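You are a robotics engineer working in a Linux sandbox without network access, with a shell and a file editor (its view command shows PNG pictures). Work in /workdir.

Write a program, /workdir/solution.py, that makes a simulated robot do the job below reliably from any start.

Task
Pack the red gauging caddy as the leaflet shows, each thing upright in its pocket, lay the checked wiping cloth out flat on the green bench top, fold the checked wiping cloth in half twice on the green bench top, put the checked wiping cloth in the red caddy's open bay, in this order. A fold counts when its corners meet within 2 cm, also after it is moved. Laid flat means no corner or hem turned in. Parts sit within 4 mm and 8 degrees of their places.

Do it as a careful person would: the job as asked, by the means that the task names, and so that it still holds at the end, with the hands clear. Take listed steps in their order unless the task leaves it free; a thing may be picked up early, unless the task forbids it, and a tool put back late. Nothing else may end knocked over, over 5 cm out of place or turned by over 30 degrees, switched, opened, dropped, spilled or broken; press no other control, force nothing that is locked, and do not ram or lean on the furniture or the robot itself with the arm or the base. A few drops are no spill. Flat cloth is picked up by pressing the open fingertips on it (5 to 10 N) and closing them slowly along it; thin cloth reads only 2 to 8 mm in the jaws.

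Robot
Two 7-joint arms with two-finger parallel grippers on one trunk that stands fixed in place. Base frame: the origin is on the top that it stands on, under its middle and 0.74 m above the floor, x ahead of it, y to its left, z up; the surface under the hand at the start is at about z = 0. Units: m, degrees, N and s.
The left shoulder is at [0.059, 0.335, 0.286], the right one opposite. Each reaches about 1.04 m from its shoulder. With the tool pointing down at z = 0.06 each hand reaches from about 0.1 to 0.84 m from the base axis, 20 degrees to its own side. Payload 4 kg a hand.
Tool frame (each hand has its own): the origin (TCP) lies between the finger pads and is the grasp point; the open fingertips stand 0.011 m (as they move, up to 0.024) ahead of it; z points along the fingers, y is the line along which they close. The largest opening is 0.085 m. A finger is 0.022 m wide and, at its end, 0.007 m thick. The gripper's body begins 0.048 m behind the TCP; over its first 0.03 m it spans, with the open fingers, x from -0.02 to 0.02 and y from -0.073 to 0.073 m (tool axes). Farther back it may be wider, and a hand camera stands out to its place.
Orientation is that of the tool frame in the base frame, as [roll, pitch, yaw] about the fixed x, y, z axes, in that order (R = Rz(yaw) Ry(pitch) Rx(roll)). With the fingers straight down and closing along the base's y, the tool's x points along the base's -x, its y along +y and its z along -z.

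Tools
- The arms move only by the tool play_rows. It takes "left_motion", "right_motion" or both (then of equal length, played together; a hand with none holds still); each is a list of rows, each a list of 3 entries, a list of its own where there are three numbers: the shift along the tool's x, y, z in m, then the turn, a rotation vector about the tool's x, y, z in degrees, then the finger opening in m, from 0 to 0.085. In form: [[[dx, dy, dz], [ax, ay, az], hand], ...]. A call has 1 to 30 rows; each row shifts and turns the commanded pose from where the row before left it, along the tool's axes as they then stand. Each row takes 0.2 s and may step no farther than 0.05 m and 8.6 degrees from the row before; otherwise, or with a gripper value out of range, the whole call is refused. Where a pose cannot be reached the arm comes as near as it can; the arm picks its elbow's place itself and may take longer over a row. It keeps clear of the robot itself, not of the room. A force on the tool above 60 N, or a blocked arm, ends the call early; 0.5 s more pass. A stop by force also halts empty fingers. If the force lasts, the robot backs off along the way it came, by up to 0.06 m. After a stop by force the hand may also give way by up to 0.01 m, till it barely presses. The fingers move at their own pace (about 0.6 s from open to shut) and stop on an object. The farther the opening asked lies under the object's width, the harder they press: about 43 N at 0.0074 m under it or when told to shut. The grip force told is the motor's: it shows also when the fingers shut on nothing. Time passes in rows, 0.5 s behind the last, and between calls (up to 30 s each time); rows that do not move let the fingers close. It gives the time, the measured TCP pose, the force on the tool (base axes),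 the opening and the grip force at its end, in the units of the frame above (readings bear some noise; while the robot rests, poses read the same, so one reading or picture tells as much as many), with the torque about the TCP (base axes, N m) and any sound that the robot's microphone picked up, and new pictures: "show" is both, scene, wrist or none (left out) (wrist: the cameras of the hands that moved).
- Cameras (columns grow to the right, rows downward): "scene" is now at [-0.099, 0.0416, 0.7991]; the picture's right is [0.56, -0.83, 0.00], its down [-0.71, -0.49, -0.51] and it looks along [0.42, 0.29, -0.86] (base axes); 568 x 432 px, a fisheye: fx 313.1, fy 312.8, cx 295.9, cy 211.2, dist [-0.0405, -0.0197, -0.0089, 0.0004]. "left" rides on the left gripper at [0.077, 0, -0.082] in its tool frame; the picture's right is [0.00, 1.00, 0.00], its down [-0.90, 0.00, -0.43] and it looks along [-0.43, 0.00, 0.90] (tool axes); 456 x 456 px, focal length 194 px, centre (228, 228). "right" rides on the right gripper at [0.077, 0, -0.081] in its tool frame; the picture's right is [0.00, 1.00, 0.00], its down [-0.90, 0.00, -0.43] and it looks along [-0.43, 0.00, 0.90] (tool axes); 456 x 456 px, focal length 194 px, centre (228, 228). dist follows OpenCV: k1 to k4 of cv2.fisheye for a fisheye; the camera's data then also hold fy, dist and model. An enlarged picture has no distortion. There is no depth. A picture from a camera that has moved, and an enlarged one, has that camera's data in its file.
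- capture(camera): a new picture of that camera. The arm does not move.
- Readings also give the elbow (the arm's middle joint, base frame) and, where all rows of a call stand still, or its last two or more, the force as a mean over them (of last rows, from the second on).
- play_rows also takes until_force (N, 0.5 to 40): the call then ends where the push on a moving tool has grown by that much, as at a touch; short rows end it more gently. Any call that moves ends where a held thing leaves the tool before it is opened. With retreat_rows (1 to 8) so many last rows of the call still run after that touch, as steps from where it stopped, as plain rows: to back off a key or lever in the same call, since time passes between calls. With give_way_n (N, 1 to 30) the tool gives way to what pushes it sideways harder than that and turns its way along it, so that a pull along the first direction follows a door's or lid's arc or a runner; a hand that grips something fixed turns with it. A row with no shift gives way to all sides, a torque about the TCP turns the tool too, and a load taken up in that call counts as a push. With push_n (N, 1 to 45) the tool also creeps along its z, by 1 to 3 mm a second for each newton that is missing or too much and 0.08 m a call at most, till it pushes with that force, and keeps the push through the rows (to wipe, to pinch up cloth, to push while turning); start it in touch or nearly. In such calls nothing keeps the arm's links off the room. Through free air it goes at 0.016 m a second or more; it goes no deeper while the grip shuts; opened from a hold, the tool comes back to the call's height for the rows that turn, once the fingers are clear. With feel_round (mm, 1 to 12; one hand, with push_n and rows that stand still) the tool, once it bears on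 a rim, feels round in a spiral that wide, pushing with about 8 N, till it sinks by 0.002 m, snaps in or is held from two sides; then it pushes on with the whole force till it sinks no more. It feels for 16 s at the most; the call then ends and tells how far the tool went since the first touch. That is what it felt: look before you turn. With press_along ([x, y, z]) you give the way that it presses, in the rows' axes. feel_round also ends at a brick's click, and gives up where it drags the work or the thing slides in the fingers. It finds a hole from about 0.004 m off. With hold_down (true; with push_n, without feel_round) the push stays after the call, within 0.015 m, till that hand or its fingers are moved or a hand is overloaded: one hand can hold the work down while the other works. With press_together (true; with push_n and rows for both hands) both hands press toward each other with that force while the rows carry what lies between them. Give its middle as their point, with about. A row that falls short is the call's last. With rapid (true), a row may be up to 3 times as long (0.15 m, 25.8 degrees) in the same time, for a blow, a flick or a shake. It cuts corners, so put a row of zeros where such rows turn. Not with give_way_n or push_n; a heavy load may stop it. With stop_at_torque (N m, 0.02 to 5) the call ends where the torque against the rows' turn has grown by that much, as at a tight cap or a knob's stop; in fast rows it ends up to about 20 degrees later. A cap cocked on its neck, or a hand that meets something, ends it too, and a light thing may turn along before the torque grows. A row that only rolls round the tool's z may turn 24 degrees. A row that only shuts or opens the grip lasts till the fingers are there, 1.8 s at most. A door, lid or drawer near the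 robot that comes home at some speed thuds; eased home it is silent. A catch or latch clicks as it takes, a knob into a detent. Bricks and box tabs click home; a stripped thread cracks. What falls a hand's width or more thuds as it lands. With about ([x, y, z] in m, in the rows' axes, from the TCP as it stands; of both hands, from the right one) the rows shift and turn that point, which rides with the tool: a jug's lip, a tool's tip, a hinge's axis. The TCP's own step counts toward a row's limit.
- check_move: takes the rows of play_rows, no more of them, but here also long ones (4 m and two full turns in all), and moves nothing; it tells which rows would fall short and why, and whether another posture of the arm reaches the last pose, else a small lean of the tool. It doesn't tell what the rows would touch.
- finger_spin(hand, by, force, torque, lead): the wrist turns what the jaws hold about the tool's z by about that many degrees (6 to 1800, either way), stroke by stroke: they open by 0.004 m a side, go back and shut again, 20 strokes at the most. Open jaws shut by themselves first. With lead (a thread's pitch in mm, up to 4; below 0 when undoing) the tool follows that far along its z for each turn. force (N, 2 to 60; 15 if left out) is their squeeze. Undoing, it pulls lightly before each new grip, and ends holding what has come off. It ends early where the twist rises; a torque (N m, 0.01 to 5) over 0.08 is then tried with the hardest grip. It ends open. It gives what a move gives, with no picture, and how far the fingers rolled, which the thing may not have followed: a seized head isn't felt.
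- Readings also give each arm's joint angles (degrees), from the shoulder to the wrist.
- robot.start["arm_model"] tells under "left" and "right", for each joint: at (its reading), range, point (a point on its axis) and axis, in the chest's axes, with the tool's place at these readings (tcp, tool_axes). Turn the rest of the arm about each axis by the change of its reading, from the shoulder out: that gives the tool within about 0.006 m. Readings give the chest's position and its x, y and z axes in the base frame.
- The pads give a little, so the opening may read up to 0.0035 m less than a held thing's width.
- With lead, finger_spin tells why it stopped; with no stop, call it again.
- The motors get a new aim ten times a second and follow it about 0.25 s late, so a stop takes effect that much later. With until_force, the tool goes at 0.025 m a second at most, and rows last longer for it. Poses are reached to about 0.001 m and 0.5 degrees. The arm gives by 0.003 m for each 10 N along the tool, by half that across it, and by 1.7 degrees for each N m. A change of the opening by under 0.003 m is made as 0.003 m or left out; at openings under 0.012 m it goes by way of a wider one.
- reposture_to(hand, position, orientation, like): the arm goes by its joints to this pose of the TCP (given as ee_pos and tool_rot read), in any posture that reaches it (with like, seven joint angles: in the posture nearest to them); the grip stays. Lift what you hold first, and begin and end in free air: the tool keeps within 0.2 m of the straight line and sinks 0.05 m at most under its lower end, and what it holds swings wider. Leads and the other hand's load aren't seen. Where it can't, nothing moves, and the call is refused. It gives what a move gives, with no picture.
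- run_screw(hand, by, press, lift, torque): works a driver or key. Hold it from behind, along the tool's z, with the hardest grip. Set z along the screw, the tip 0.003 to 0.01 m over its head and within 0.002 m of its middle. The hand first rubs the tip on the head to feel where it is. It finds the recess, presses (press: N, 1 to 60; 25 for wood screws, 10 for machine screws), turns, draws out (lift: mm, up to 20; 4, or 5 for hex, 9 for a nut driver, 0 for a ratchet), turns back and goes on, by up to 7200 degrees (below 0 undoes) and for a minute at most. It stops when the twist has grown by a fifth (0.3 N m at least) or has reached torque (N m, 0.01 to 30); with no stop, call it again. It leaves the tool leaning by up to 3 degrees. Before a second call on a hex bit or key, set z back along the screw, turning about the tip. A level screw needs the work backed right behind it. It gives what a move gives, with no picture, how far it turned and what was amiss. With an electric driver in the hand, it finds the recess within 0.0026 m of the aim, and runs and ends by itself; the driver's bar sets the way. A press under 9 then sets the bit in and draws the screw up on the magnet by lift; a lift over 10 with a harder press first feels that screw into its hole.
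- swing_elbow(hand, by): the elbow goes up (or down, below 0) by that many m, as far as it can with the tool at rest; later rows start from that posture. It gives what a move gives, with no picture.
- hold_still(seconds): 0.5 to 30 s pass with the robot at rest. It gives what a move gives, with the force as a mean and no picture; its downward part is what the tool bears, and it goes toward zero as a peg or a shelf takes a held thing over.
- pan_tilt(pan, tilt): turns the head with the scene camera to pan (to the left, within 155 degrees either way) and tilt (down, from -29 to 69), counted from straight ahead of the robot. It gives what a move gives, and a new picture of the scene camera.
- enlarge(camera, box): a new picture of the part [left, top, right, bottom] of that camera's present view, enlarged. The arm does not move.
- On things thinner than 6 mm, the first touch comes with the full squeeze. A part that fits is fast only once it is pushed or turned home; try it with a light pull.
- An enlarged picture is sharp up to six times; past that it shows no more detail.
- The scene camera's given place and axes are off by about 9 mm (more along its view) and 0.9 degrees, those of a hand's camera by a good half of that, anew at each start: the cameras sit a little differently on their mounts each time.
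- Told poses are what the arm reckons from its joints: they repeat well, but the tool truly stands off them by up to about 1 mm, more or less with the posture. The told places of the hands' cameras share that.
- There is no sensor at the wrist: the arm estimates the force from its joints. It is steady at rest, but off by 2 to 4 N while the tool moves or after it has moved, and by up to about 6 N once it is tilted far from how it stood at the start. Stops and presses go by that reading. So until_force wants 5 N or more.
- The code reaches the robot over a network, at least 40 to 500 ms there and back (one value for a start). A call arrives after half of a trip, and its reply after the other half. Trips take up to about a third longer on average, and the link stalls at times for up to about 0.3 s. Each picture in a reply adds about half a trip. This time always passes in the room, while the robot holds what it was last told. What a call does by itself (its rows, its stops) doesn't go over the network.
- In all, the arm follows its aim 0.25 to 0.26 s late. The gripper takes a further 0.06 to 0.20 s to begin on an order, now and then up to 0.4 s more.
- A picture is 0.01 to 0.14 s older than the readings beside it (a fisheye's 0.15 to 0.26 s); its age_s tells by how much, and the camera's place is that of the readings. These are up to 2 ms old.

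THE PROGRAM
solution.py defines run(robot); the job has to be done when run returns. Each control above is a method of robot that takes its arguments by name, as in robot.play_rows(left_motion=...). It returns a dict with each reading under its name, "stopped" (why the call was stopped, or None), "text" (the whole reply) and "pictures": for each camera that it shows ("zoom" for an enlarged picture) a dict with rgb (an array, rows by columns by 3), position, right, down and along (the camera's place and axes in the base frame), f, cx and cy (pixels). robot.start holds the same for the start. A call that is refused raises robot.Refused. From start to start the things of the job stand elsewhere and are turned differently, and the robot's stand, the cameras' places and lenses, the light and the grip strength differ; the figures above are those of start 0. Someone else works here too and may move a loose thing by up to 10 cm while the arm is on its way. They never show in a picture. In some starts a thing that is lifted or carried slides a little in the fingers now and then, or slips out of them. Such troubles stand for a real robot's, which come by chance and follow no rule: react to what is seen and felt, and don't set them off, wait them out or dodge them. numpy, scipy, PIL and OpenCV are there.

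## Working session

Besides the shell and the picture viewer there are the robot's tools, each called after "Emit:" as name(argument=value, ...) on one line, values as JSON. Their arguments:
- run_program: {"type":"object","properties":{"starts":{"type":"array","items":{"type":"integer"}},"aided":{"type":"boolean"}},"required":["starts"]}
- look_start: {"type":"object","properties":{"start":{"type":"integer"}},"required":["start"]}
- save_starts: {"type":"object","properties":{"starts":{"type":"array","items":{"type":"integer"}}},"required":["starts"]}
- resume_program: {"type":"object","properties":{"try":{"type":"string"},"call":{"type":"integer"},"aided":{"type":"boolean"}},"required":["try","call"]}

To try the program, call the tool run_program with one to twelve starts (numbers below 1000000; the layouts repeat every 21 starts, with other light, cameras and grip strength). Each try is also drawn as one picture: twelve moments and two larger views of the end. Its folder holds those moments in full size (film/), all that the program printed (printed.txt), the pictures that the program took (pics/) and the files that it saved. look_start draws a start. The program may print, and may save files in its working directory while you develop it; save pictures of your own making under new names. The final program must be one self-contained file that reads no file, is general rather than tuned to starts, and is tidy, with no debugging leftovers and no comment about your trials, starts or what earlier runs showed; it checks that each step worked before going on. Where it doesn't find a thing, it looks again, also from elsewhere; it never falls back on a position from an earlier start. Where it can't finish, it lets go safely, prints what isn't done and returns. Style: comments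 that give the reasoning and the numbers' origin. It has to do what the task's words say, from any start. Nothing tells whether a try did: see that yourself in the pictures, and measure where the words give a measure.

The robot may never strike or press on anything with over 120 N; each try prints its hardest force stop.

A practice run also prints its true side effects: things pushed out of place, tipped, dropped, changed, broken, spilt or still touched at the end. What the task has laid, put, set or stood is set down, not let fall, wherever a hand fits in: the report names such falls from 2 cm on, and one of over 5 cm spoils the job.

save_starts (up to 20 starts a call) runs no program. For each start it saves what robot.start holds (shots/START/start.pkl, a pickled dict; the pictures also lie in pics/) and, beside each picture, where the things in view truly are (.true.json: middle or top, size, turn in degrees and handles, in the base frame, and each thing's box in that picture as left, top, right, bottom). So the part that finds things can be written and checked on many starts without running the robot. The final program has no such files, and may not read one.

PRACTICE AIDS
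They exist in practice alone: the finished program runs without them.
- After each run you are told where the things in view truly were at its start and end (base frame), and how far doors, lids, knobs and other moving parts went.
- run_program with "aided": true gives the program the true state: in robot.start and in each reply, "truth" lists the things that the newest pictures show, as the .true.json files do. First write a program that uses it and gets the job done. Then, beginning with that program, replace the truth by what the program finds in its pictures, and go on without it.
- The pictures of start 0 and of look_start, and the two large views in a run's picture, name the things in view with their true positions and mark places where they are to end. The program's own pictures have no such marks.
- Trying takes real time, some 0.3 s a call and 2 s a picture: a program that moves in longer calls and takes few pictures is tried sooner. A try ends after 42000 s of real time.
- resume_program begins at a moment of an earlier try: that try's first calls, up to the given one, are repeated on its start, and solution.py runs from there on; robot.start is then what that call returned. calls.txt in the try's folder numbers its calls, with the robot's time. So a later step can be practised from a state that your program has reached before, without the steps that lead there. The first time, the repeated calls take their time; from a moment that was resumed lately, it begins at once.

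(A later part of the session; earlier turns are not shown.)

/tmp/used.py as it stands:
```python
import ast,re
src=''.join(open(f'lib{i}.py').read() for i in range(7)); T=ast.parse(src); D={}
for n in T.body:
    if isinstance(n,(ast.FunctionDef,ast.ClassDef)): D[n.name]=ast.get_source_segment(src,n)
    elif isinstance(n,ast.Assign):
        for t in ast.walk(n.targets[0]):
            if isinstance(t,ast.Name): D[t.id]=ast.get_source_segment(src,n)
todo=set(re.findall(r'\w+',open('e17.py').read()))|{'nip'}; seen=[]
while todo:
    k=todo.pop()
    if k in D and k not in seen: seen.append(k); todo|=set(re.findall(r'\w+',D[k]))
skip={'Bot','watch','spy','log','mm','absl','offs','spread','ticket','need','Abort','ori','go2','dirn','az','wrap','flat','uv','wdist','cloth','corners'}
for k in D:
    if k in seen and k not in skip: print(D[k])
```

```bash
cd /workdir; ls /tmp/used.py && python /tmp/used.py | cut -c1-260
```

```text
/tmp/used.py
LOG=open('log.txt','w')
Z=np.array([0,0,1.])
BM=np.array([[1,1,0],[-1,1,0],[0,0,2**.5]])/2**.5
U,V=BM[0],BM[1]
U,V=BM[0],BM[1]
BASE={'left':np.array([0.06,0.33,0]),'right':np.array([0.06,-0.33,0])}
def unit(v): v=np.array(v,float); return v/np.linalg.norm(v)
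def Rm(rpy): return Rot.from_euler('xyz',rpy,degrees=True).as_matrix()
def tip(w): return .024-.057*(.995-np.sqrt(1-(-.1+w/.114)**2))
def split(R):
    up=-R[:,2]; ax=np.cross(Z,up); s=np.linalg.norm(ax); ang=np.degrees(np.arctan2(s,up[2]))
    lean=flat(up)/max(s,1e-9)*ang
    R0=Rot.from_rotvec(-np.cross(Z,lean),degrees=True).as_matrix()@R
    return az(-R0[:,0]),lean
def rel(h,p,psi): return (psi-az(p-BASE[h]))%360
def head(p,d,near=180,h='left'):
    """heading with the closing line along d; near: wished heading relative to the azimuth"""
    c=[az(d)-90,az(d)+90]
    return min(c,key=lambda a:abs(rel(h,p,a)-near))
def say(b,tag):
    t=cloth(b.last); C=np.array(t['own_corners'])@BM.T
    log('%-7s t=%.0f real=%.0f w=%.1f'%(tag,b.last['t'],time.time()-b.t0,b.last['left_grip_width']*1000),' '.join('%d,%d,%d'%tuple(c) for c in np.round(C*1000)),t['lies_open'],t['top_z'])
def shot(b,box=(128,170,328,370)): b.r.enlarge(camera='left',box=list(box))
def pinch(b,p,R,w=0.03,n=6,st=0.004,z0=0.06,pics=False):
    p=flat(p); ax=R[:,2]
    b.go('left',[(p-ax*(z0+0.02),R,w),(p-ax*(tip(w)+0.007),R,w)])
    b.go('left',[(p-ax*(tip(w)-0.006),R,w)],until_force=5.0)
    z=b.pose('left')[0][2]
    if pics: shot(b)
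    ws=list(np.arange(w-st,0.011,-st))+[0]
    r=b.last=b.r.play_rows(left_motion=[[[0,0,0],[0,0,0],w]]*3+[[[0,0,0],[0,0,0],float(x)] for x in ws],push_n=n)
    b.g['left']=0
    if pics: shot(b)
    log('  pinch w %.3f n %d st %.3f touch %.4f end z %.4f F %.1f -> %.1f mm'%(w,n,st,z-tip(w),r['left_ee_pos'][2],r['left_ft_force'][2],r['left_grip_width']*1000),r['stopped'] or '')
    return r['left_grip_width']>0.001
def over(b,c=(0.56,0.62)):
    p=np.array([c[0],c[1],0.27])
    b.go('left',[(p,ori(-45),0.085)])
    b.r.enlarge(camera='left',box=[78,0,378,300]); say(b,'look'); return corners(b.last)
def flap(b,k):
    C=corners(b.last); m=flat(C[1]+C[3])/2; h=flat(C[3]-C[1])/2; n=np.array([-h[1],h[0],0])
    goal={0:m+n,2:m-n}[k]
    d=unit(flat(goal-C[k])); bis=unit(m-goal); bi=bis-2*(bis@d)*d
    return flat(C[k]),bi,goal,bis,d
L=0.312
def rotz(v,a): return Rot.from_euler('z',a,degrees=True).apply(v)
def square(C,use=(0,1,2,3)):
    """centre and heading of the best square; corner k lies at heading th+45+90k"""
    P=np.array([flat(C[k]) for k in use]); Q=np.array([dirn(45+90*k)*L/2**.5 for k in use])
    p,q=P-P.mean(0),Q-Q.mean(0); th=np.degrees(np.arctan2(np.cross(q,p)[:,2].sum(),(q*p).sum()))
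    return P.mean(0)-rotz(Q.mean(0),th),th
def sq(m,th): return np.array([m+dirn(th+45+90*k)*L/2**.5 for k in range(4)])
def touch(b,p,R,w,z0=0.03):
    p=flat(p)
    b.go('left',[(p+Z*(z0+0.03),R,w),(p+Z*(tip(w)+0.008),R,w)])
    b.go('left',[(p+Z*(tip(w)-0.006),R,w)],until_force=5.0)
    return b.pose('left')[0][2]-tip(w)
def grab(b,p,n,w,turn=0,force=6):
    psi=head(p,n,180-turn/2); R=ori(psi); z=touch(b,p,R,w)
    ws=list(np.arange(w-0.009,0.011,-0.009))+[0]
    r=b.last=b.r.play_rows(left_motion=[[[0,0,0],[0,0,0],w]]*2+[[[0,0,0],[0,0,0],float(x)] for x in ws],push_n=force); b.g['left']=0
    log('  grab w %.0f touch %.1f -> %.1f mm'%(w*1000,z*1000,r['left_grip_width']*1000),r['stopped'] or '')
    return psi,r['left_grip_width']
def swing(b,p,q,h,psi,turn,lean=np.zeros(3),zend=0.008,n=10,step=0.02,first=1):
    way=[]
    for i in range(first,n+1):
        a=np.pi*i/n; s=(1-np.cos(a))/2; R=ori(psi+turn*i/n,lean*i/n)
        way.append((flat(p+(q-p)*s)+Z*(h*np.sin(a)**0.8+zend*s+0.002*(1-s))-R[:,2]*0.024,R,None))
    b.go('left',way,step=step)
def release(b,kind,out):
    p,R=b.pose('left')
    way={0:[(p,R,0.04),(p+Z*0.05,R,0.04)],
         1:[(p,R,0.022),(p,R,0.022),(p+out*0.05+Z*0.01,R,0.022),(p+out*0.06+Z*0.05,R,0.022)],
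         2:[(p,R,0.03),(p,R,0.03),(p+out*0.06,R,0.03),(p+out*0.06+Z*0.05,R,0.03)],
         3:[(p,R,0.07),(p,R,0.07),(p+Z*0.05,R,0.07)]}[kind]
    b.go('left',way,step=0.015)
def hems(C,k,T):
    """hem directions of flap corner k: mirror images of the flat ones"""
    d=unit(flat(T[k]-C[k])); es=[unit(T[(k+j)%4]-T[k]) for j in(1,-1)]
    es.sort(key=lambda e:abs(e@d)); return [e-2*(e@d)*d for e in es],es,d
def open_flap(b,k,hf,over_,od):
    for a,c2,w in[(12,14,32),(12,12,30),(14,16,36),(10,16,32)]:
        C=corners(b.last); T=sq(*square(C,(1,3))); (e,n),(e1,n1),d=hems(C,k,T)
        p=flat(C[k])+e*a/1000+n*c2/1000; turn=wrap(az(e1)-az(e))
        psi,g=grab(b,p,n,w/1000,turn); C1=corners(b.last)
        b.go('left',[(p+Z*0.07+d*0.012,ori(psi),0)],step=0.02); C2=corners(b.last); spy(b,p+Z*0.02,25)
        mv=np.linalg.norm(C2[3]-C1[3]); ok=C2[k,2]>0.02 and mv<0.008 and g<0.006
        log('TRY',k,(a,c2,w),'z %.0f mv %.0f turn %.0f'%(C2[k,2]*1000,mv*1000,turn),ok)
        if ok:
            o=unit(unit(-n1)*(1-od)-e1*od); q=T[k]+e1*a/1000+n1*(c2+w/2)/1000+o*over_
            swing(b,p,q,hf*np.linalg.norm(T[k]-p)/2,psi,turn,zend=0.008,first=3); say(b,'end'); spy(b,uv(.77,.1),60)
            release(b,0,-n1); say(b,'let go'); iron(b,q+n1*0.04,-n1)
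            C=corners(b.last); log('FLAP',k,'err',mm((C[k]-T[k])@BM.T),'open',cloth(b.last)['lies_open']); top(b,'flap%d'%k); return
        b.go('left',[(p+Z*0.03,None,0),(p+Z*0.03,None,0.04),(p+Z*0.06,None,0.04)],step=0.02)
def fold2(b,k,a,twist,h=0.92,p1=120,aim=-0.005,side=0.006):
    C,e,d=strip(b); e=-e; fix=[1,2]
    far=flat(C[fix].mean(0))+d*a; t=far+e*(EDGE+0.005-far@V)/(e@V)+Z*0.002
    g=L-np.linalg.norm(flat(t-far)); log('  held length %.0f'%(g*1000)); absl(b,'strip')
    psi=faces(b,t,e,15); absl(b,'held')
    C=corners(b.last); q=flat(C[fix].mean(0))+d*(a-side)-e*(g-aim); r=np.linalg.norm(flat(q-t))/2; n=unit(flat(q-t))
    sg=np.sign(np.cross(d,e)[2])
    def at(x,z,p):
        f=np.clip(min(x/0.03,(2*r-x)/0.08),0,1); R=ori(psi,e*(p-90)); R=Rot.from_rotvec(-R[:,2]*sg*twist*f,degrees=True).as_matrix()@R
        return (flat(t)+n*x+Z*z-R[:,2]*0.024,R,0)
    P=RISE[k]; b.go('left',[at(*x) for x in P]+[at(r,h*r+0.004,P[-1][2])],step=0.015); spy(b,t+e*0.12+Z*0.06,50); absl(b,'apex')
    W=[at(r+r*np.sin(x),h*r*np.cos(x)+0.004+0.014*np.sin(x),P[-1][2]+(p1-P[-1][2])*x/1.571) for x in np.radians([15,30,45,60,75,90])]
    b.go('left',W[:4],step=0.015); spy(b,q-e*0.04+Z*0.03,40); b.go('left',W[4:],step=0.015); spread(b,'end')
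    draw(b); spread(b,'F2'); absl(b,'F2'); spy(b,q-e*0.05,40)
    return e,d
DAT=open('data.jsonl','w')
def top(b,tag,c=None,z=0.27):
    c=flat(np.array(cloth(b.last)['centre'])) if c is None else c
    psi=az(c-BASE['left'])+180; p=c+dirn(psi)*0.035+Z*z
    b.go('left',[(b.pose('left')[0]*[1,1,0]+Z*0.12,None,None),(p,ori(psi),0.085)])
    r=b.r.enlarge(camera='left',box=[78,0,378,300]); pic=r['pictures']['zoom']
    import cv2; name='top_%03d_%s.png'%(b.last['t'],tag); cv2.imwrite(name,pic['rgb'][:,:,::-1])
    print(json.dumps(dict(file=name,cloth=cloth(b.last),cam={k:np.array(x).tolist() for k,x in pic.items() if k!='rgb'})),file=DAT,flush=True)
def iron(b,p,d,w1=0.07,n=5):
    """p: where the trailing pad pins"""
    w0=0.012; R=ori(head(p,d,rel('left',p,split(b.pose('left')[1])[0]))); z=touch(b,p+d*w0/2,R,w0)
    way=[(flat(p)+d*w/2+Z*(z+tip(w)),R,float(w)) for w in np.linspace(w0,w1,9)[1:]]
    b.go('left',way+way[-1:],push_n=n); b.go('left',[(way[-1][0]+Z*0.04,R,w1)]); say(b,'ironed')
def near_lean(t,z):
    r=flat(t-BASE['left']); n=np.linalg.norm(r)
    for a in range(0,40):
        if np.hypot(n+0.31*np.sin(np.radians(a)),z+0.31*np.cos(np.radians(a))-0.286)>0.258 and n+0.31*np.sin(np.radians(a))>0.17: break
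    return r/n*a
def at_tip(t,R,w=0.0):
    """TCP that puts the lowest edge of the fingertips at height t[2]"""
    return t-R[:,2]*tip(w)+Z*0.011*abs(R[2,0])
def nip(b,h,p,R,w,force=6,z0=0.04,end=0.0):
    p=flat(p); b.go(h,[(at_tip(p+Z*z0,R,w),R,w),(at_tip(p+Z*0.009,R,w),R,w)])
    b.go(h,[(at_tip(p-Z*0.006,R,w),R,w)],until_force=5.0); q=b.pose(h)[0]; z=q[2]-at_tip(p,R,w)[2]
    ws=list(np.arange(w-0.009,max(0.011,end+0.003),-0.009))+[end]
    r=b.last=b.r.play_rows(**{h+'_motion':[[[0,0,0],[0,0,0],w]]*2+[[[0,0,0],[0,0,0],float(x)] for x in ws]},push_n=force,press_along=(R.T@-Z).tolist()); b.g[h]=end
    log('  nip',h,'w %.0f touch %.1f -> %.1f'%(w*1000,z*1000,r[h+'_grip_width']*1000),r['stopped'] or '')
    return r[h+'_grip_width']
def flapA(b,hf,over_,slack):
    k=2
    for a,c2,w in[(12,14,32),(12,12,30),(14,16,36),(10,16,32)]:
        C=corners(b.last); T=sq(*square(C,(1,3))); (e,n),(e1,n1),d=hems(C,k,T)
        p=flat(C[k])+e*a/1000+n*c2/1000; turn=wrap(az(e1)-az(e))
        psi,g=grab(b,p,n,w/1000,turn); C1=corners(b.last)
        b.go('left',[(p+Z*0.06+d*0.012+e*0.005,ori(psi),0)],step=0.02); C2=corners(b.last)
        mv=np.linalg.norm(C2[3]-C1[3]); ok=C2[k,2]>0.015 and mv<0.008 and g<0.0045
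        log('TRY',k,(a,c2,w),'g %.1f z %.0f mv %.0f'%(g*1000,C2[k,2]*1000,mv*1000),ok)
        if ok:
            q=T[k]+e1*(a/1000+slack)+n1*(c2+w/2)/1000-n1*over_
            swing(b,p,q,hf*np.linalg.norm(T[k]-p)/2,psi,turn,zend=0.008,first=2); release(b,0,-n1); iron(b,q+n1*0.04,-n1)
            C=corners(b.last); log('FLAP',k,'err',mm((C[k]-T[k])@BM.T),'open',cloth(b.last)['lies_open']); top(b,'flap2'); break
        b.go('left',[(p+Z*0.03,None,0),(p+Z*0.03,None,0.04),(p+Z*0.06,None,0.04)],step=0.02)
    for s in(0.05,0.15,0.25):
        if cloth(b.last)['lies_open']>0.85: return
        C=corners(b.last); e=unit(flat(C[2]-C[1])); o=np.cross(e,Z); iron(b,flat(C[1])+e*s-o*0.028,o,0.08); log('PLOUGH',s,cloth(b.last)['lies_open']); top(b,'plough')
def place(b,P):
    for i in range(5):
        C=corners(b.last); m,th=square(C); log('FLAT m',mm(m@BM.T),'th %.0f'%(th-45),'short',mm([L/2**.5-np.linalg.norm(flat(C[k])-m) for k in range(4)]),'z',mm(C[:,2]),cloth(b.last)['lies_open'],cloth(b.last)['top_z'])
        err=np.clip(th,45+3,45+20)-th; off=P-(m-dirn(th+err)*0.142)
        if i==4 or abs(off@U)<0.008 and abs(off@V)<0.014 and 43<th<70: return
        d=unit(off); o=d*0.07
        slide2(b,m+o,np.cross(Z,d),[(m+off+rotz(o,err),err*1.6)])
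def mountain1(b,w):
    C=corners(b.last); m,th=square(C); e=dirn(th); d=np.cross(Z,e)
    pl,pr=m+e*(L/2-0.014),m-e*(L/2-0.016); span=L-0.032
    def hands(p,th,z,lean):
        e=dirn(th); RL,RR=ori(th+180,-e*18),ori(th+180,-e*lean); return (at_tip(p+e*span+Z*z,RL),RL),(at_tip(p+Z*z,RR),RR)
    lean=next(a for a in range(38,60) if wdist('right',*hands(pr,th,0,a)[1])<0.703)
    (_,RL),(_,RR)=hands(pr,th,0,lean); log('  M1 pr',mm(pr@BM.T),'lean',lean); need(lean<49,'reach')
    need(nip(b,'left',pl,RL,w)>0.0012,'left pinch')
    b.go('right',[(at_tip(pr-d*0.05-e*0.04+Z*0.16,RR),RR,w),(at_tip(pr-e*0.01+Z*0.08,RR),RR,w)]); need(nip(b,'right',pr,RR,w)>0.0012,'right pinch')
    p1=uv(0.64,0.066); th1=55; d1=dirn(th1+90)
    def both(path,g=0.0,**k):
        W=[hands(pr+(p1-pr)*f+d1*s,th+(th1-th)*f,z,lean+(42-lean)*f) for s,z,f in path]; go2(b,[(*x[0],g) for x in W],[(*x[1],g) for x in W],**k)
    both([(-0.01,0.04,0),(-0.06,0.11,.5),(-0.11,0.155,1),(-0.135,0.155,1)]); absl(b,'hang')
    both([(-0.13,0.14,1),(-0.09,0.12,1),(-0.04,0.08,1),(0.01,0.035,1),(0.03,0.008,1)],step=0.012)
    both([(0.03,0.008,1),(0.03,0.008,1),(0.03,0.06,1)],0.03); offs(b,'M1',[(2,1),(3,0)],-d1)
    RR=b.pose('right')[1]; b.go('right',[(at_tip(p1-d1*0.02-e*0.05+Z*0.17,RR),RR,0)]); b.go('right',[(uv(0.30,-0.08,0.22),b.Rspy,0)]); b.cam=b.r.capture(camera='right')['pictures']['right']
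    C=corners(b.last); need(np.linalg.norm(C[0]-C[3])<0.05 and np.linalg.norm(C[1]-C[2])<0.05,'fold 1')
def strip(b):
    C=corners(b.last); e=unit(flat(C[0]+C[3]-C[1]-C[2])); return C,e,np.cross(Z,e)
EDGE=0.28
SH={'left':BASE['left']+Z*0.286,'right':BASE['right']+Z*0.286}
def pre(b,kind,h,towing):
    watch(b); b.Rspy=b.pose('right')[1]; top(b,'start')
    C=corners(b.last); m,th=square(C,(1,3)); err=45+20-th
    slide2(b,m,flat(C[3]-C[1]),[(uv(0.80,0.095),err+np.clip(err*0.4,-6,6))]); log('TURNED %.0f -> %.0f'%(th-45,square(corners(b.last),(1,3))[1]-45)); top(b,'slid')
    flapA(b,0.65,0.03,0.006)
    for i in range(2):
        if plough(b,0,kind,h)<0.025: break
    else: open_flap(b,0,0.8,0.01,0.5)
    top(b,'open')
    if towing or cloth(b.last)['lies_open']<0.95: tow(b,1,0.025)
    place(b,uv(0.645,0.072)); need(cloth(b.last)['lies_open']>0.9,'not flat')
    mountain1(b,0.038)
def slide2(b,p,d,legs,w=0.085,F=7,z0=0.03):
    psi=head(p,d,180-legs[-1][1]/2); touch(b,p,ori(psi),w,z0); z=b.pose('left')[0][2]
    b.go('left',[(flat(q)+Z*z,ori(psi+a),w) for q,a in legs],step=0.010,turn=5,push_n=F)
    p,R=b.pose('left'); b.go('left',[(p+Z*0.055,R,w)])
def turn_strip(b,M,TH):
    for i in range(4):
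        C,e,d=strip(b); m=flat(C.mean(0))+d*0.08; err=wrap(TH-az(e)); fix=[0,3] if TH<0 else [1,2]
        if i: m=flat(C[fix].mean(0))+d*0.08+e*L/2*(-1 if TH<0 else 1)
        log('STRIP off',mm((m-M)@BM.T),'err %.0f'%err,'len %.0f'%(np.linalg.norm(C[0]+C[3]-C[1]-C[2])*500)); offs(b,'  ',[(2,1),(3,0)],-d)
        if abs(err)<5 and abs((m-M)@V)<0.004 and abs((m-M)@U)<0.02: return
        need(i<3,'strip not placed')
        if i==0: a=err+np.clip(err,-3,3); slide2(b,m,e,[(M-V*0.05+U*0.025,a),(M,a)])
        else: slide2(b,m,e,[(M,err+np.clip(err*0.5,-4,4))])
        spy(b,M,60)
def faces(b,t,e,down=10,w=0.06,pics=True):
    R=ori(head(t,e,180),-e*(90-down)); c=t-R[:,2]*0.024; s=c-e*0.035; need(wdist('left',s,R)<0.715,'face reach')
    p=b.pose('left')[0]
    b.go('left',[(flat(p)*0.3+flat(s)*0.7+Z*0.10,R,w),(s+Z*0.05,R,w),(s,R,w),(s-Z*0.004,R,w)]); b.go('left',[(c-Z*0.004,R,w)],step=0.02)
    if pics: spy(b,t,25)
    b.go('left',[(c-Z*0.002,R,0.04),(c,R,0.02)]+[(c,R,0)]*4)
    log('  faces %.1f'%(b.last['left_grip_width']*1000),'F',b.last['left_ft_force']); need(0.001<b.last['left_grip_width']<0.015,'faces')
    return split(R)[0]
RISE=[[(.004,.018,40),(.016,.035,70),(.038,.052,95),(.07,.078,105),(.10,.103,108)],
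      [(.005,.016,45),(.020,.030,85),(.045,.045,115),(.08,.072,122),(.108,.10,120)],
      [(.002,.018,45),(.010,.038,80),(.028,.060,100),(.055,.087,105),(.09,.112,108)]]
def draw(b,w=0.038,back=0.045):
    p,R=b.pose('left'); b.go('left',[(p,R,w),(p,R,w),(p,R,w),(p-R[:,2]*back,R,w),(p-R[:,2]*back+Z*0.04,R,w)],step=0.015)
def plough(b,k,kind,h):
    C=corners(b.last); T=sq(*square(C,(1,3))); (e,n),(e1,n1),d=hems(C,k,T); D=np.linalg.norm(flat(T[k]-C[k])); bi=unit(e+n)
    p=[flat(C[k])+bi*0.02+d*max(0,D/2-0.065),flat(C[k])-d*0.015,flat(C[k])+bi*0.012][kind]; q=T[k]+d*0.012
    w=0.0; R=ori(head(p,d,180)); z=h+tip(w)+0.0
    b.go('left',[(p+Z*0.07,R,w),(p+Z*z,R,w)]); b.go('left',[((p+q)/2+Z*z,R,w)],step=0.015); spy(b,(p+q)/2,35)
    b.go('left',[(q+Z*z,R,w),(q+Z*0.07,R,w)],step=0.015); spy(b,(p+q)/2,45)
    C1=corners(b.last); T=sq(*square(C1,(1,3))); err=np.linalg.norm(flat(C1[k]-T[k]))
    log('STROKE',kind,h,'D %.0f -> err %.0f z %.0f open %.2f moved %.0f'%(D*1000,err*1000,C1[k,2]*1000,cloth(b.last)['lies_open'],np.linalg.norm(C1[3]-C[3])*1000)); return err
def tow(b,k,by):
    C=corners(b.last); m,th=square(C); o=unit(flat(C[k])-m); p=flat(C[k])-o*0.05
    slide2(b,p,np.cross(Z,o),[(p+o*by,0)],w=0.04); C=corners(b.last); log('TOW',k,'d13 %.0f d02 %.0f'%(np.linalg.norm(C[1]-C[3])*1000,np.linalg.norm(C[0]-C[2])*1000),cloth(b.last)['lies_open'])
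```

```bash
cd /workdir; cat e15.py; echo -------; cat e17.py; echo ------
```

```text
def mountain1(b,w,shift):
    C=corners(b.last); m,th=square(C); e=dirn(th); d=np.cross(Z,e); m=m-d*shift
    pl,pr=m+e*(L/2-0.014),m-e*(L/2-0.016); span=L-0.032
    def hands(p,th,z,lean):
        e=dirn(th); RL,RR=ori(th+180,-e*18),ori(th+180,-e*lean); return (at_tip(p+e*span+Z*z,RL),RL),(at_tip(p+Z*z,RR),RR)
    lean=next(a for a in range(38,60) if wdist('right',*hands(pr,th,0,a)[1])<0.703)
    (_,RL),(_,RR)=hands(pr,th,0,lean); log('  M1 pr',mm(pr@BM.T),'lean',lean); need(lean<49,'reach')
    need(nip(b,'left',pl,RL,w)>0.0012,'left pinch')
    b.go('right',[(at_tip(pr-d*0.05-e*0.04+Z*0.16,RR),RR,w),(at_tip(pr-e*0.01+Z*0.08,RR),RR,w)]); need(nip(b,'right',pr,RR,w)>0.0012,'right pinch')
    p1=uv(0.64,0.066); th1=55; d1=dirn(th1+90)
    def both(path,g=0.0,**k):
        W=[hands(pr+(p1-pr)*f+d1*s,th+(th1-th)*f,z,lean+(42-lean)*f) for s,z,f in path]; go2(b,[(*x[0],g) for x in W],[(*x[1],g) for x in W],**k)
    both([(-0.01,0.04,0),(-0.06,0.11,.5),(-0.11,0.155,1),(-0.135,0.155,1)]); absl(b,'hang')
    both([(-0.13,0.14,1),(-0.09,0.12,1),(-0.04,0.08,1),(0.01,0.035,1),(0.03,0.008,1)],step=0.012); offs(b,'M0',[(2,1),(3,0)],-d1)
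    both([(0.03,0.008,1)]*4+[(0.03,0.06,1)],0.04); offs(b,'M1',[(2,1),(3,0)],-d1)
    RR=b.pose('right')[1]; b.go('right',[(at_tip(p1-d1*0.02-e*0.05+Z*0.17,RR),RR,0)]); b.go('right',[(uv(0.30,-0.08,0.22),b.Rspy,0)]); b.cam=b.r.capture(camera='right')['pictures']['right']
    C=corners(b.last); need(np.linalg.norm(C[0]-C[3])<0.05 and np.linalg.norm(C[1]-C[2])<0.05,'fold 1')
def stow6(b,e,d,over,path):
    C=corners(b.last); need(np.linalg.norm(C[:,None]-C[None],axis=2).max()<0.07,'fold 2'); m=flat(C.mean(0))+d*0.080-e*0.077
    a=wrap(az(V)-az(-e)); u0=0.735
    M=uv(u0,EDGE+over-0.077); slide2(b,m,d,[(M,a)],z0=0.05); spread(b,'slid'); absl(b,'slid'); top(b,'over')
    log('outline',[mm(np.array(c)@BM.T) for c in cloth(b.last)['corners']])
    t=uv(u0,EDGE+0.005,0.004); psi=faces(b,t,-V,15,w=0.068); spread(b,'held')
    def at(p,psi,lean): R=ori(psi,lean); return (p-R[:,2]*0.024,R,0)
    b.go('left',[at(flat(t)-V*x+Z*z,psi,V*(90-min(p,90))) for x,z,p in RISE[2]+[(0.125,0.15,90),(0.135,0.18,90)]],step=0.015); spread(b,'hang'); spy(b,uv(u0,.15,.11),50)
    u1=[0.70,0.68,0.80][path]; b.go('left',[at(uv(u1,0.146,0.18),315,Z*0)],step=0.025); spread(b,'turned'); absl(b,'turned'); spy(b,uv(u1,.15,.11),50)
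    P=[[(.66,.165),(.58,.145),(.50,.10),(.44,.06),(.385,.016)],
       [(.60,.165),(.53,.14),(.47,.095),(.42,.052),(.385,.016)],
       [(.795,.14),(.74,.115),(.66,.085),(.58,.075),(.50,.072),(.44,.055),(.385,.016)]][path]
    W=[at(uv(u,0.146,z),315,near_lean(uv(u,0.146),z+0.024)) for u,z in P]
    b.go('left',W[:-2],step=0.015); spread(b,'wall'); spy(b,uv(0.54,0.146,0.06),70)
    b.go('left',W[-2:],step=0.012); spread(b,'down'); log('F',b.last['left_ft_force'])
    p,R=b.pose('left'); q=p+Z*0.004+U*0.006; b.go('left',[(p,R,0.02),(q,R,0.036),(q,R,0.036),(q,R,0.036),(q-R[:,2]*0.03,R,0.036),(q-R[:,2]*0.08,R,0.036)],step=0.012)
    spread(b,'BAY'); absl(b,'BAY'); log('outline',[mm(np.array(c)@BM.T) for c in cloth(b.last)['corners']])
    top(b,'bay',uv(0.50,0.146),0.22)
def pre(b,kind,h):
    watch(b); b.Rspy=b.pose('right')[1]; top(b,'start')
    C=corners(b.last); m,th=square(C,(1,3)); err=45+20-th
    slide2(b,m,flat(C[3]-C[1]),[(uv(0.79,0.095),err+np.clip(err*0.4,-6,6))]); top(b,'slid')
    flapA(b,0.65,0.03,0.006)
    for i in range(3):
        C=corners(b.last); m,th=square(C,(1,3))
        if sq(m,th)[0]@V>EDGE+0.015: slide2(b,m-V*0.04,U,[(uv(0.79,0.09)-V*0.04,0)]); top(b,'back')
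        err=plough(b,0,kind if i==0 else 1,h if i==0 else 0.0055); top(b,'stroked')
        if err<0.025 and corners(b.last)[0,2]<0.02: break
    tow(b,1,0.025); top(b,'towed')
    place(b,uv(0.645,0.072)); need(cloth(b.last)['lies_open']>0.9,'not flat'); top(b,'flat')
    R=ori(235,-dirn(55)*40); b.last=b.r.reposture_to(hand='right',position=uv(0.45,0.02,0.22).tolist(),orientation=Rot.from_matrix(R).as_euler('xyz',degrees=True).tolist(),like=[65,40,25,85,-30,35,13]); log('POST',b.last['right_joint angles'])
    mountain1(b,0.038,0.0035)
def run(robot):
    global L
    L=0.316
    b=Bot(robot); v=ticket(12,'e15'); over=[0.02,0.028][v%2]; path=(v//2)%3
    log('VAR over',over,'path',path)
    try:
        pre(b,0,0.008); top(b,'strip')
        turn_strip(b,uv(0.735,EDGE+0.034-0.158),135); top(b,'edge')
        e,d=fold2(b,1,0.06,15,side=0.003); top(b,'f2'); stow6(b,e,d,over,path)
    except Abort: top(b,'abort')
-------
def land(b,h,p,R,w):
    p=flat(p); b.go(h,[(at_tip(p+Z*0.04,R,w),R,w),(at_tip(p+Z*0.009,R,w),R,w)])
    b.go(h,[(at_tip(p-Z*0.006,R,w),R,w)],until_force=5.0); return b.pose(h)[0][2]-at_tip(p,R,w)[2]
def mountain1(b,w,shift):
    C=corners(b.last); m,th=square(C); e=dirn(th); d=np.cross(Z,e)
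    far=flat(C[0]+C[3])/2; near=flat(C[1]+C[2])/2; near=near-d*np.clip(np.linalg.norm(flat(C[0]-C[3]))-np.linalg.norm(flat(C[1]-C[2])),0,0.006)/2
    log('  mids',mm([(far-m)@e,(far-m)@d,(near-m)@e,(near-m)@d]),'hems %.0f %.0f'%(np.linalg.norm(flat(C[0]-C[3]))*1000,np.linalg.norm(flat(C[1]-C[2]))*1000))
    th=az(far-near); e=dirn(th); d=np.cross(Z,e)
    pl,pr=far-e*0.014-d*shift,near+e*0.016-d*shift; span=np.linalg.norm(pl-pr)-0.002
    def hands(p,th,z,lean):
        e=dirn(th); RL,RR=ori(th+180,-e*18),ori(th+180,-e*lean); return (at_tip(p+e*span+Z*z,RL),RL),(at_tip(p+Z*z,RR),RR)
    lean=next(a for a in range(38,60) if wdist('right',*hands(pr,th,0,a)[1])<0.703)
    (_,RL),(_,RR)=hands(pr,th,0,lean); log('  M1 pr',mm(pr@BM.T),'lean',lean); need(lean<49,'reach')
    zl=land(b,'left',pl,RL,w)
    b.go('right',[(at_tip(pr-d*0.05-e*0.04+Z*0.16,RR),RR,w),(at_tip(pr-e*0.01+Z*0.08,RR),RR,w)]); zr=land(b,'right',pr,RR,w)
    log('  landed %.1f %.1f'%(zl*1000,zr*1000),mm((b.pose('left')[0]-at_tip(pl,RL,w))@BM.T),mm((b.pose('right')[0]-at_tip(pr,RR,w))@BM.T),b.last['left_ft_force'],b.last['right_ft_force'])
    rows=[[[0,0,0],[0,0,0],float(x)] for x in [w,w]+list(np.arange(w-0.009,0.011,-0.009))+[0,0]]
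    r=b.last=b.r.play_rows(left_motion=rows,right_motion=rows); b.g={'left':0,'right':0}
    log('  nips %.1f %.1f'%(r['left_grip_width']*1000,r['right_grip_width']*1000),r['left_ft_force'],r['right_ft_force'],r['stopped'])
    b.r.enlarge(camera='left',box=[168,200,288,320]); b.r.enlarge(camera='right',box=[168,200,288,320])
    need(min(r['left_grip_width'],r['right_grip_width'])>0.0013,'pinch')
    p1=uv(0.64,0.066); th1=55; d1=dirn(th1+90)
    def both(path,g=0.0,**k):
        W=[hands(pr+(p1-pr)*f+d1*s,th+(th1-th)*f,z,lean+(42-lean)*f) for s,z,f in path]; go2(b,[(*x[0],g) for x in W],[(*x[1],g) for x in W],**k)
    both([(-0.01,0.04,0),(-0.06,0.11,.5),(-0.11,0.155,1),(-0.135,0.155,1)]); absl(b,'hang')
    both([(-0.13,0.14,1),(-0.09,0.12,1),(-0.04,0.08,1),(0.01,0.035,1),(0.03,0.008,1)],step=0.012); offs(b,'M0',[(2,1),(3,0)],-d1)
    both([(0.03,0.008,1)]*4+[(0.03,0.06,1)],0.04); offs(b,'M1',[(2,1),(3,0)],-d1)
    RR=b.pose('right')[1]; b.go('right',[(at_tip(p1-d1*0.02-e*0.05+Z*0.17,RR),RR,0)]); b.go('right',[(uv(0.30,-0.08,0.22),b.Rspy,0)]); b.cam=b.r.capture(camera='right')['pictures']['right']
    C=corners(b.last); need(np.linalg.norm(C[0]-C[3])<0.05 and np.linalg.norm(C[1]-C[2])<0.05,'fold 1')
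def tipat2(p,psi,lean): R=ori(psi,lean); return (p-R[:,2]*0.024,R,0)
def stow9(b,e,d,off,diag,over=0.032):
    C=corners(b.last); need(np.linalg.norm(C[:,None]-C[None],axis=2).max()<0.07,'fold 2'); m=flat(C.mean(0))+d*0.080-e*0.078
    turn=wrap(az(V)-az(-d)); a=turn+np.clip(turn,-3,3); u0=0.71
    M=uv(u0,EDGE+over-0.08); slide2(b,m,e,[(uv(u0,0.15),a),(M,a)],z0=0.05); spread(b,'slid'); absl(b,'slid'); top(b,'over')
    uc=corners(b.last).mean(0)@U; ug=uc-0.079+off
    t=uv(ug,EDGE+0.005,0.004); psi=faces(b,t,-V,12,w=0.065,pics=False); spread(b,'held')
    b.go('left',[tipat2(flat(t)-V*x+Z*z,psi,V*(90-min(p,90))) for x,z,p in RISE[2]+[(0.115,0.16,90),(0.10,0.22,90)]],step=0.015); spread(b,'hang')
    ue=0.455+off
    b.go('left',[tipat2(uv(0.60,0.29,0.225),psi,Z*0),tipat2(uv(ue+diag,0.32,0.22),psi,Z*0),tipat2(uv(ue+diag,0.31,0.185),psi,Z*0)],step=0.025); spread(b,'over'); spy(b,uv(ue-0.04,.29,.10),80)
    P=[(uv(ue+diag*f,v),z) for v,z,f in[(.25,.165,.9),(.19,.125,.6),(.13,.07,.3),(.08,.016,0)]]; W=[tipat2(p+Z*z,psi,near_lean(p,z+0.024)) for p,z in P]
    b.go('left',W[:2],step=0.015); spread(b,'wall'); spy(b,uv(ue-0.04,.22,.07),80); b.go('left',W[2:],step=0.012); spread(b,'down'); spy(b,uv(ue-0.04,.15,.03),110)
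    p,R=b.pose('left'); q=p+Z*0.003+V*0.016; b.go('left',[(p+V*0.007,R,0.018),(q,R,0.036),(q,R,0.036),(q,R,0.036),(q+Z*0.03,R,0.036),(q+Z*0.08,R,0.036)],step=0.012)
    spread(b,'BAY'); absl(b,'BAY'); log('outline',[mm(np.array(c)@BM.T) for c in cloth(b.last)['corners']])
    top(b,'bay',uv(0.50,0.146),0.22)
def pre(b,kind,h,w,shift):
    watch(b); b.Rspy=b.pose('right')[1]; top(b,'start')
    C=corners(b.last); m,th=square(C,(1,3)); err=45+20-th
    slide2(b,m,flat(C[3]-C[1]),[(uv(0.79,0.095),err+np.clip(err*0.4,-6,6))]); top(b,'slid')
    flapA(b,0.65,0.03,0.006)
    for i in range(3):
        C=corners(b.last); m,th=square(C,(1,3))
        if sq(m,th)[0]@V>EDGE+0.015: slide2(b,m-V*0.04,U,[(uv(0.79,0.09)-V*0.04,0)]); top(b,'back')
        err=plough(b,0,kind if i==0 else 1,h if i==0 else 0.0055); top(b,'stroked')
        if err<0.025 and corners(b.last)[0,2]<0.02: break
    tow(b,1,0.025); top(b,'towed')
    place(b,uv(0.645,0.072)); need(cloth(b.last)['lies_open']>0.9,'not flat'); top(b,'flat')
    R=ori(235,-dirn(55)*40); b.last=b.r.reposture_to(hand='right',position=uv(0.45,0.02,0.22).tolist(),orientation=Rot.from_matrix(R).as_euler('xyz',degrees=True).tolist(),like=[65,40,25,85,-30,35,13]); log('POST',b.last['right_joint angles'])
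    mountain1(b,w,shift)
def run(robot):
    global L
    L=0.316
    b=Bot(robot); v=ticket(12,'e17'); w=[0.040,0.045][v%2]; shift=[-0.002,0.002,0.0][(v//2)%3]; off=[0.035,0.048][v//6]; diag=[0,-0.035,-0.035,0][v%4]; a=[0.05,0.06][(v//3)%2]
    log('VAR w',w,'shift',shift,'a',a,'off',off,'diag',diag)
    try:
        pre(b,0,0.008,w,shift); top(b,'strip')
        turn_strip(b,uv(0.735,EDGE+0.034-0.158),135); top(b,'edge')
        e,d=fold2(b,1,a,15,aim=-0.002,side=0.003); top(b,'f2'); stow9(b,e,d,off,diag)
    except Abort: pass
------
```

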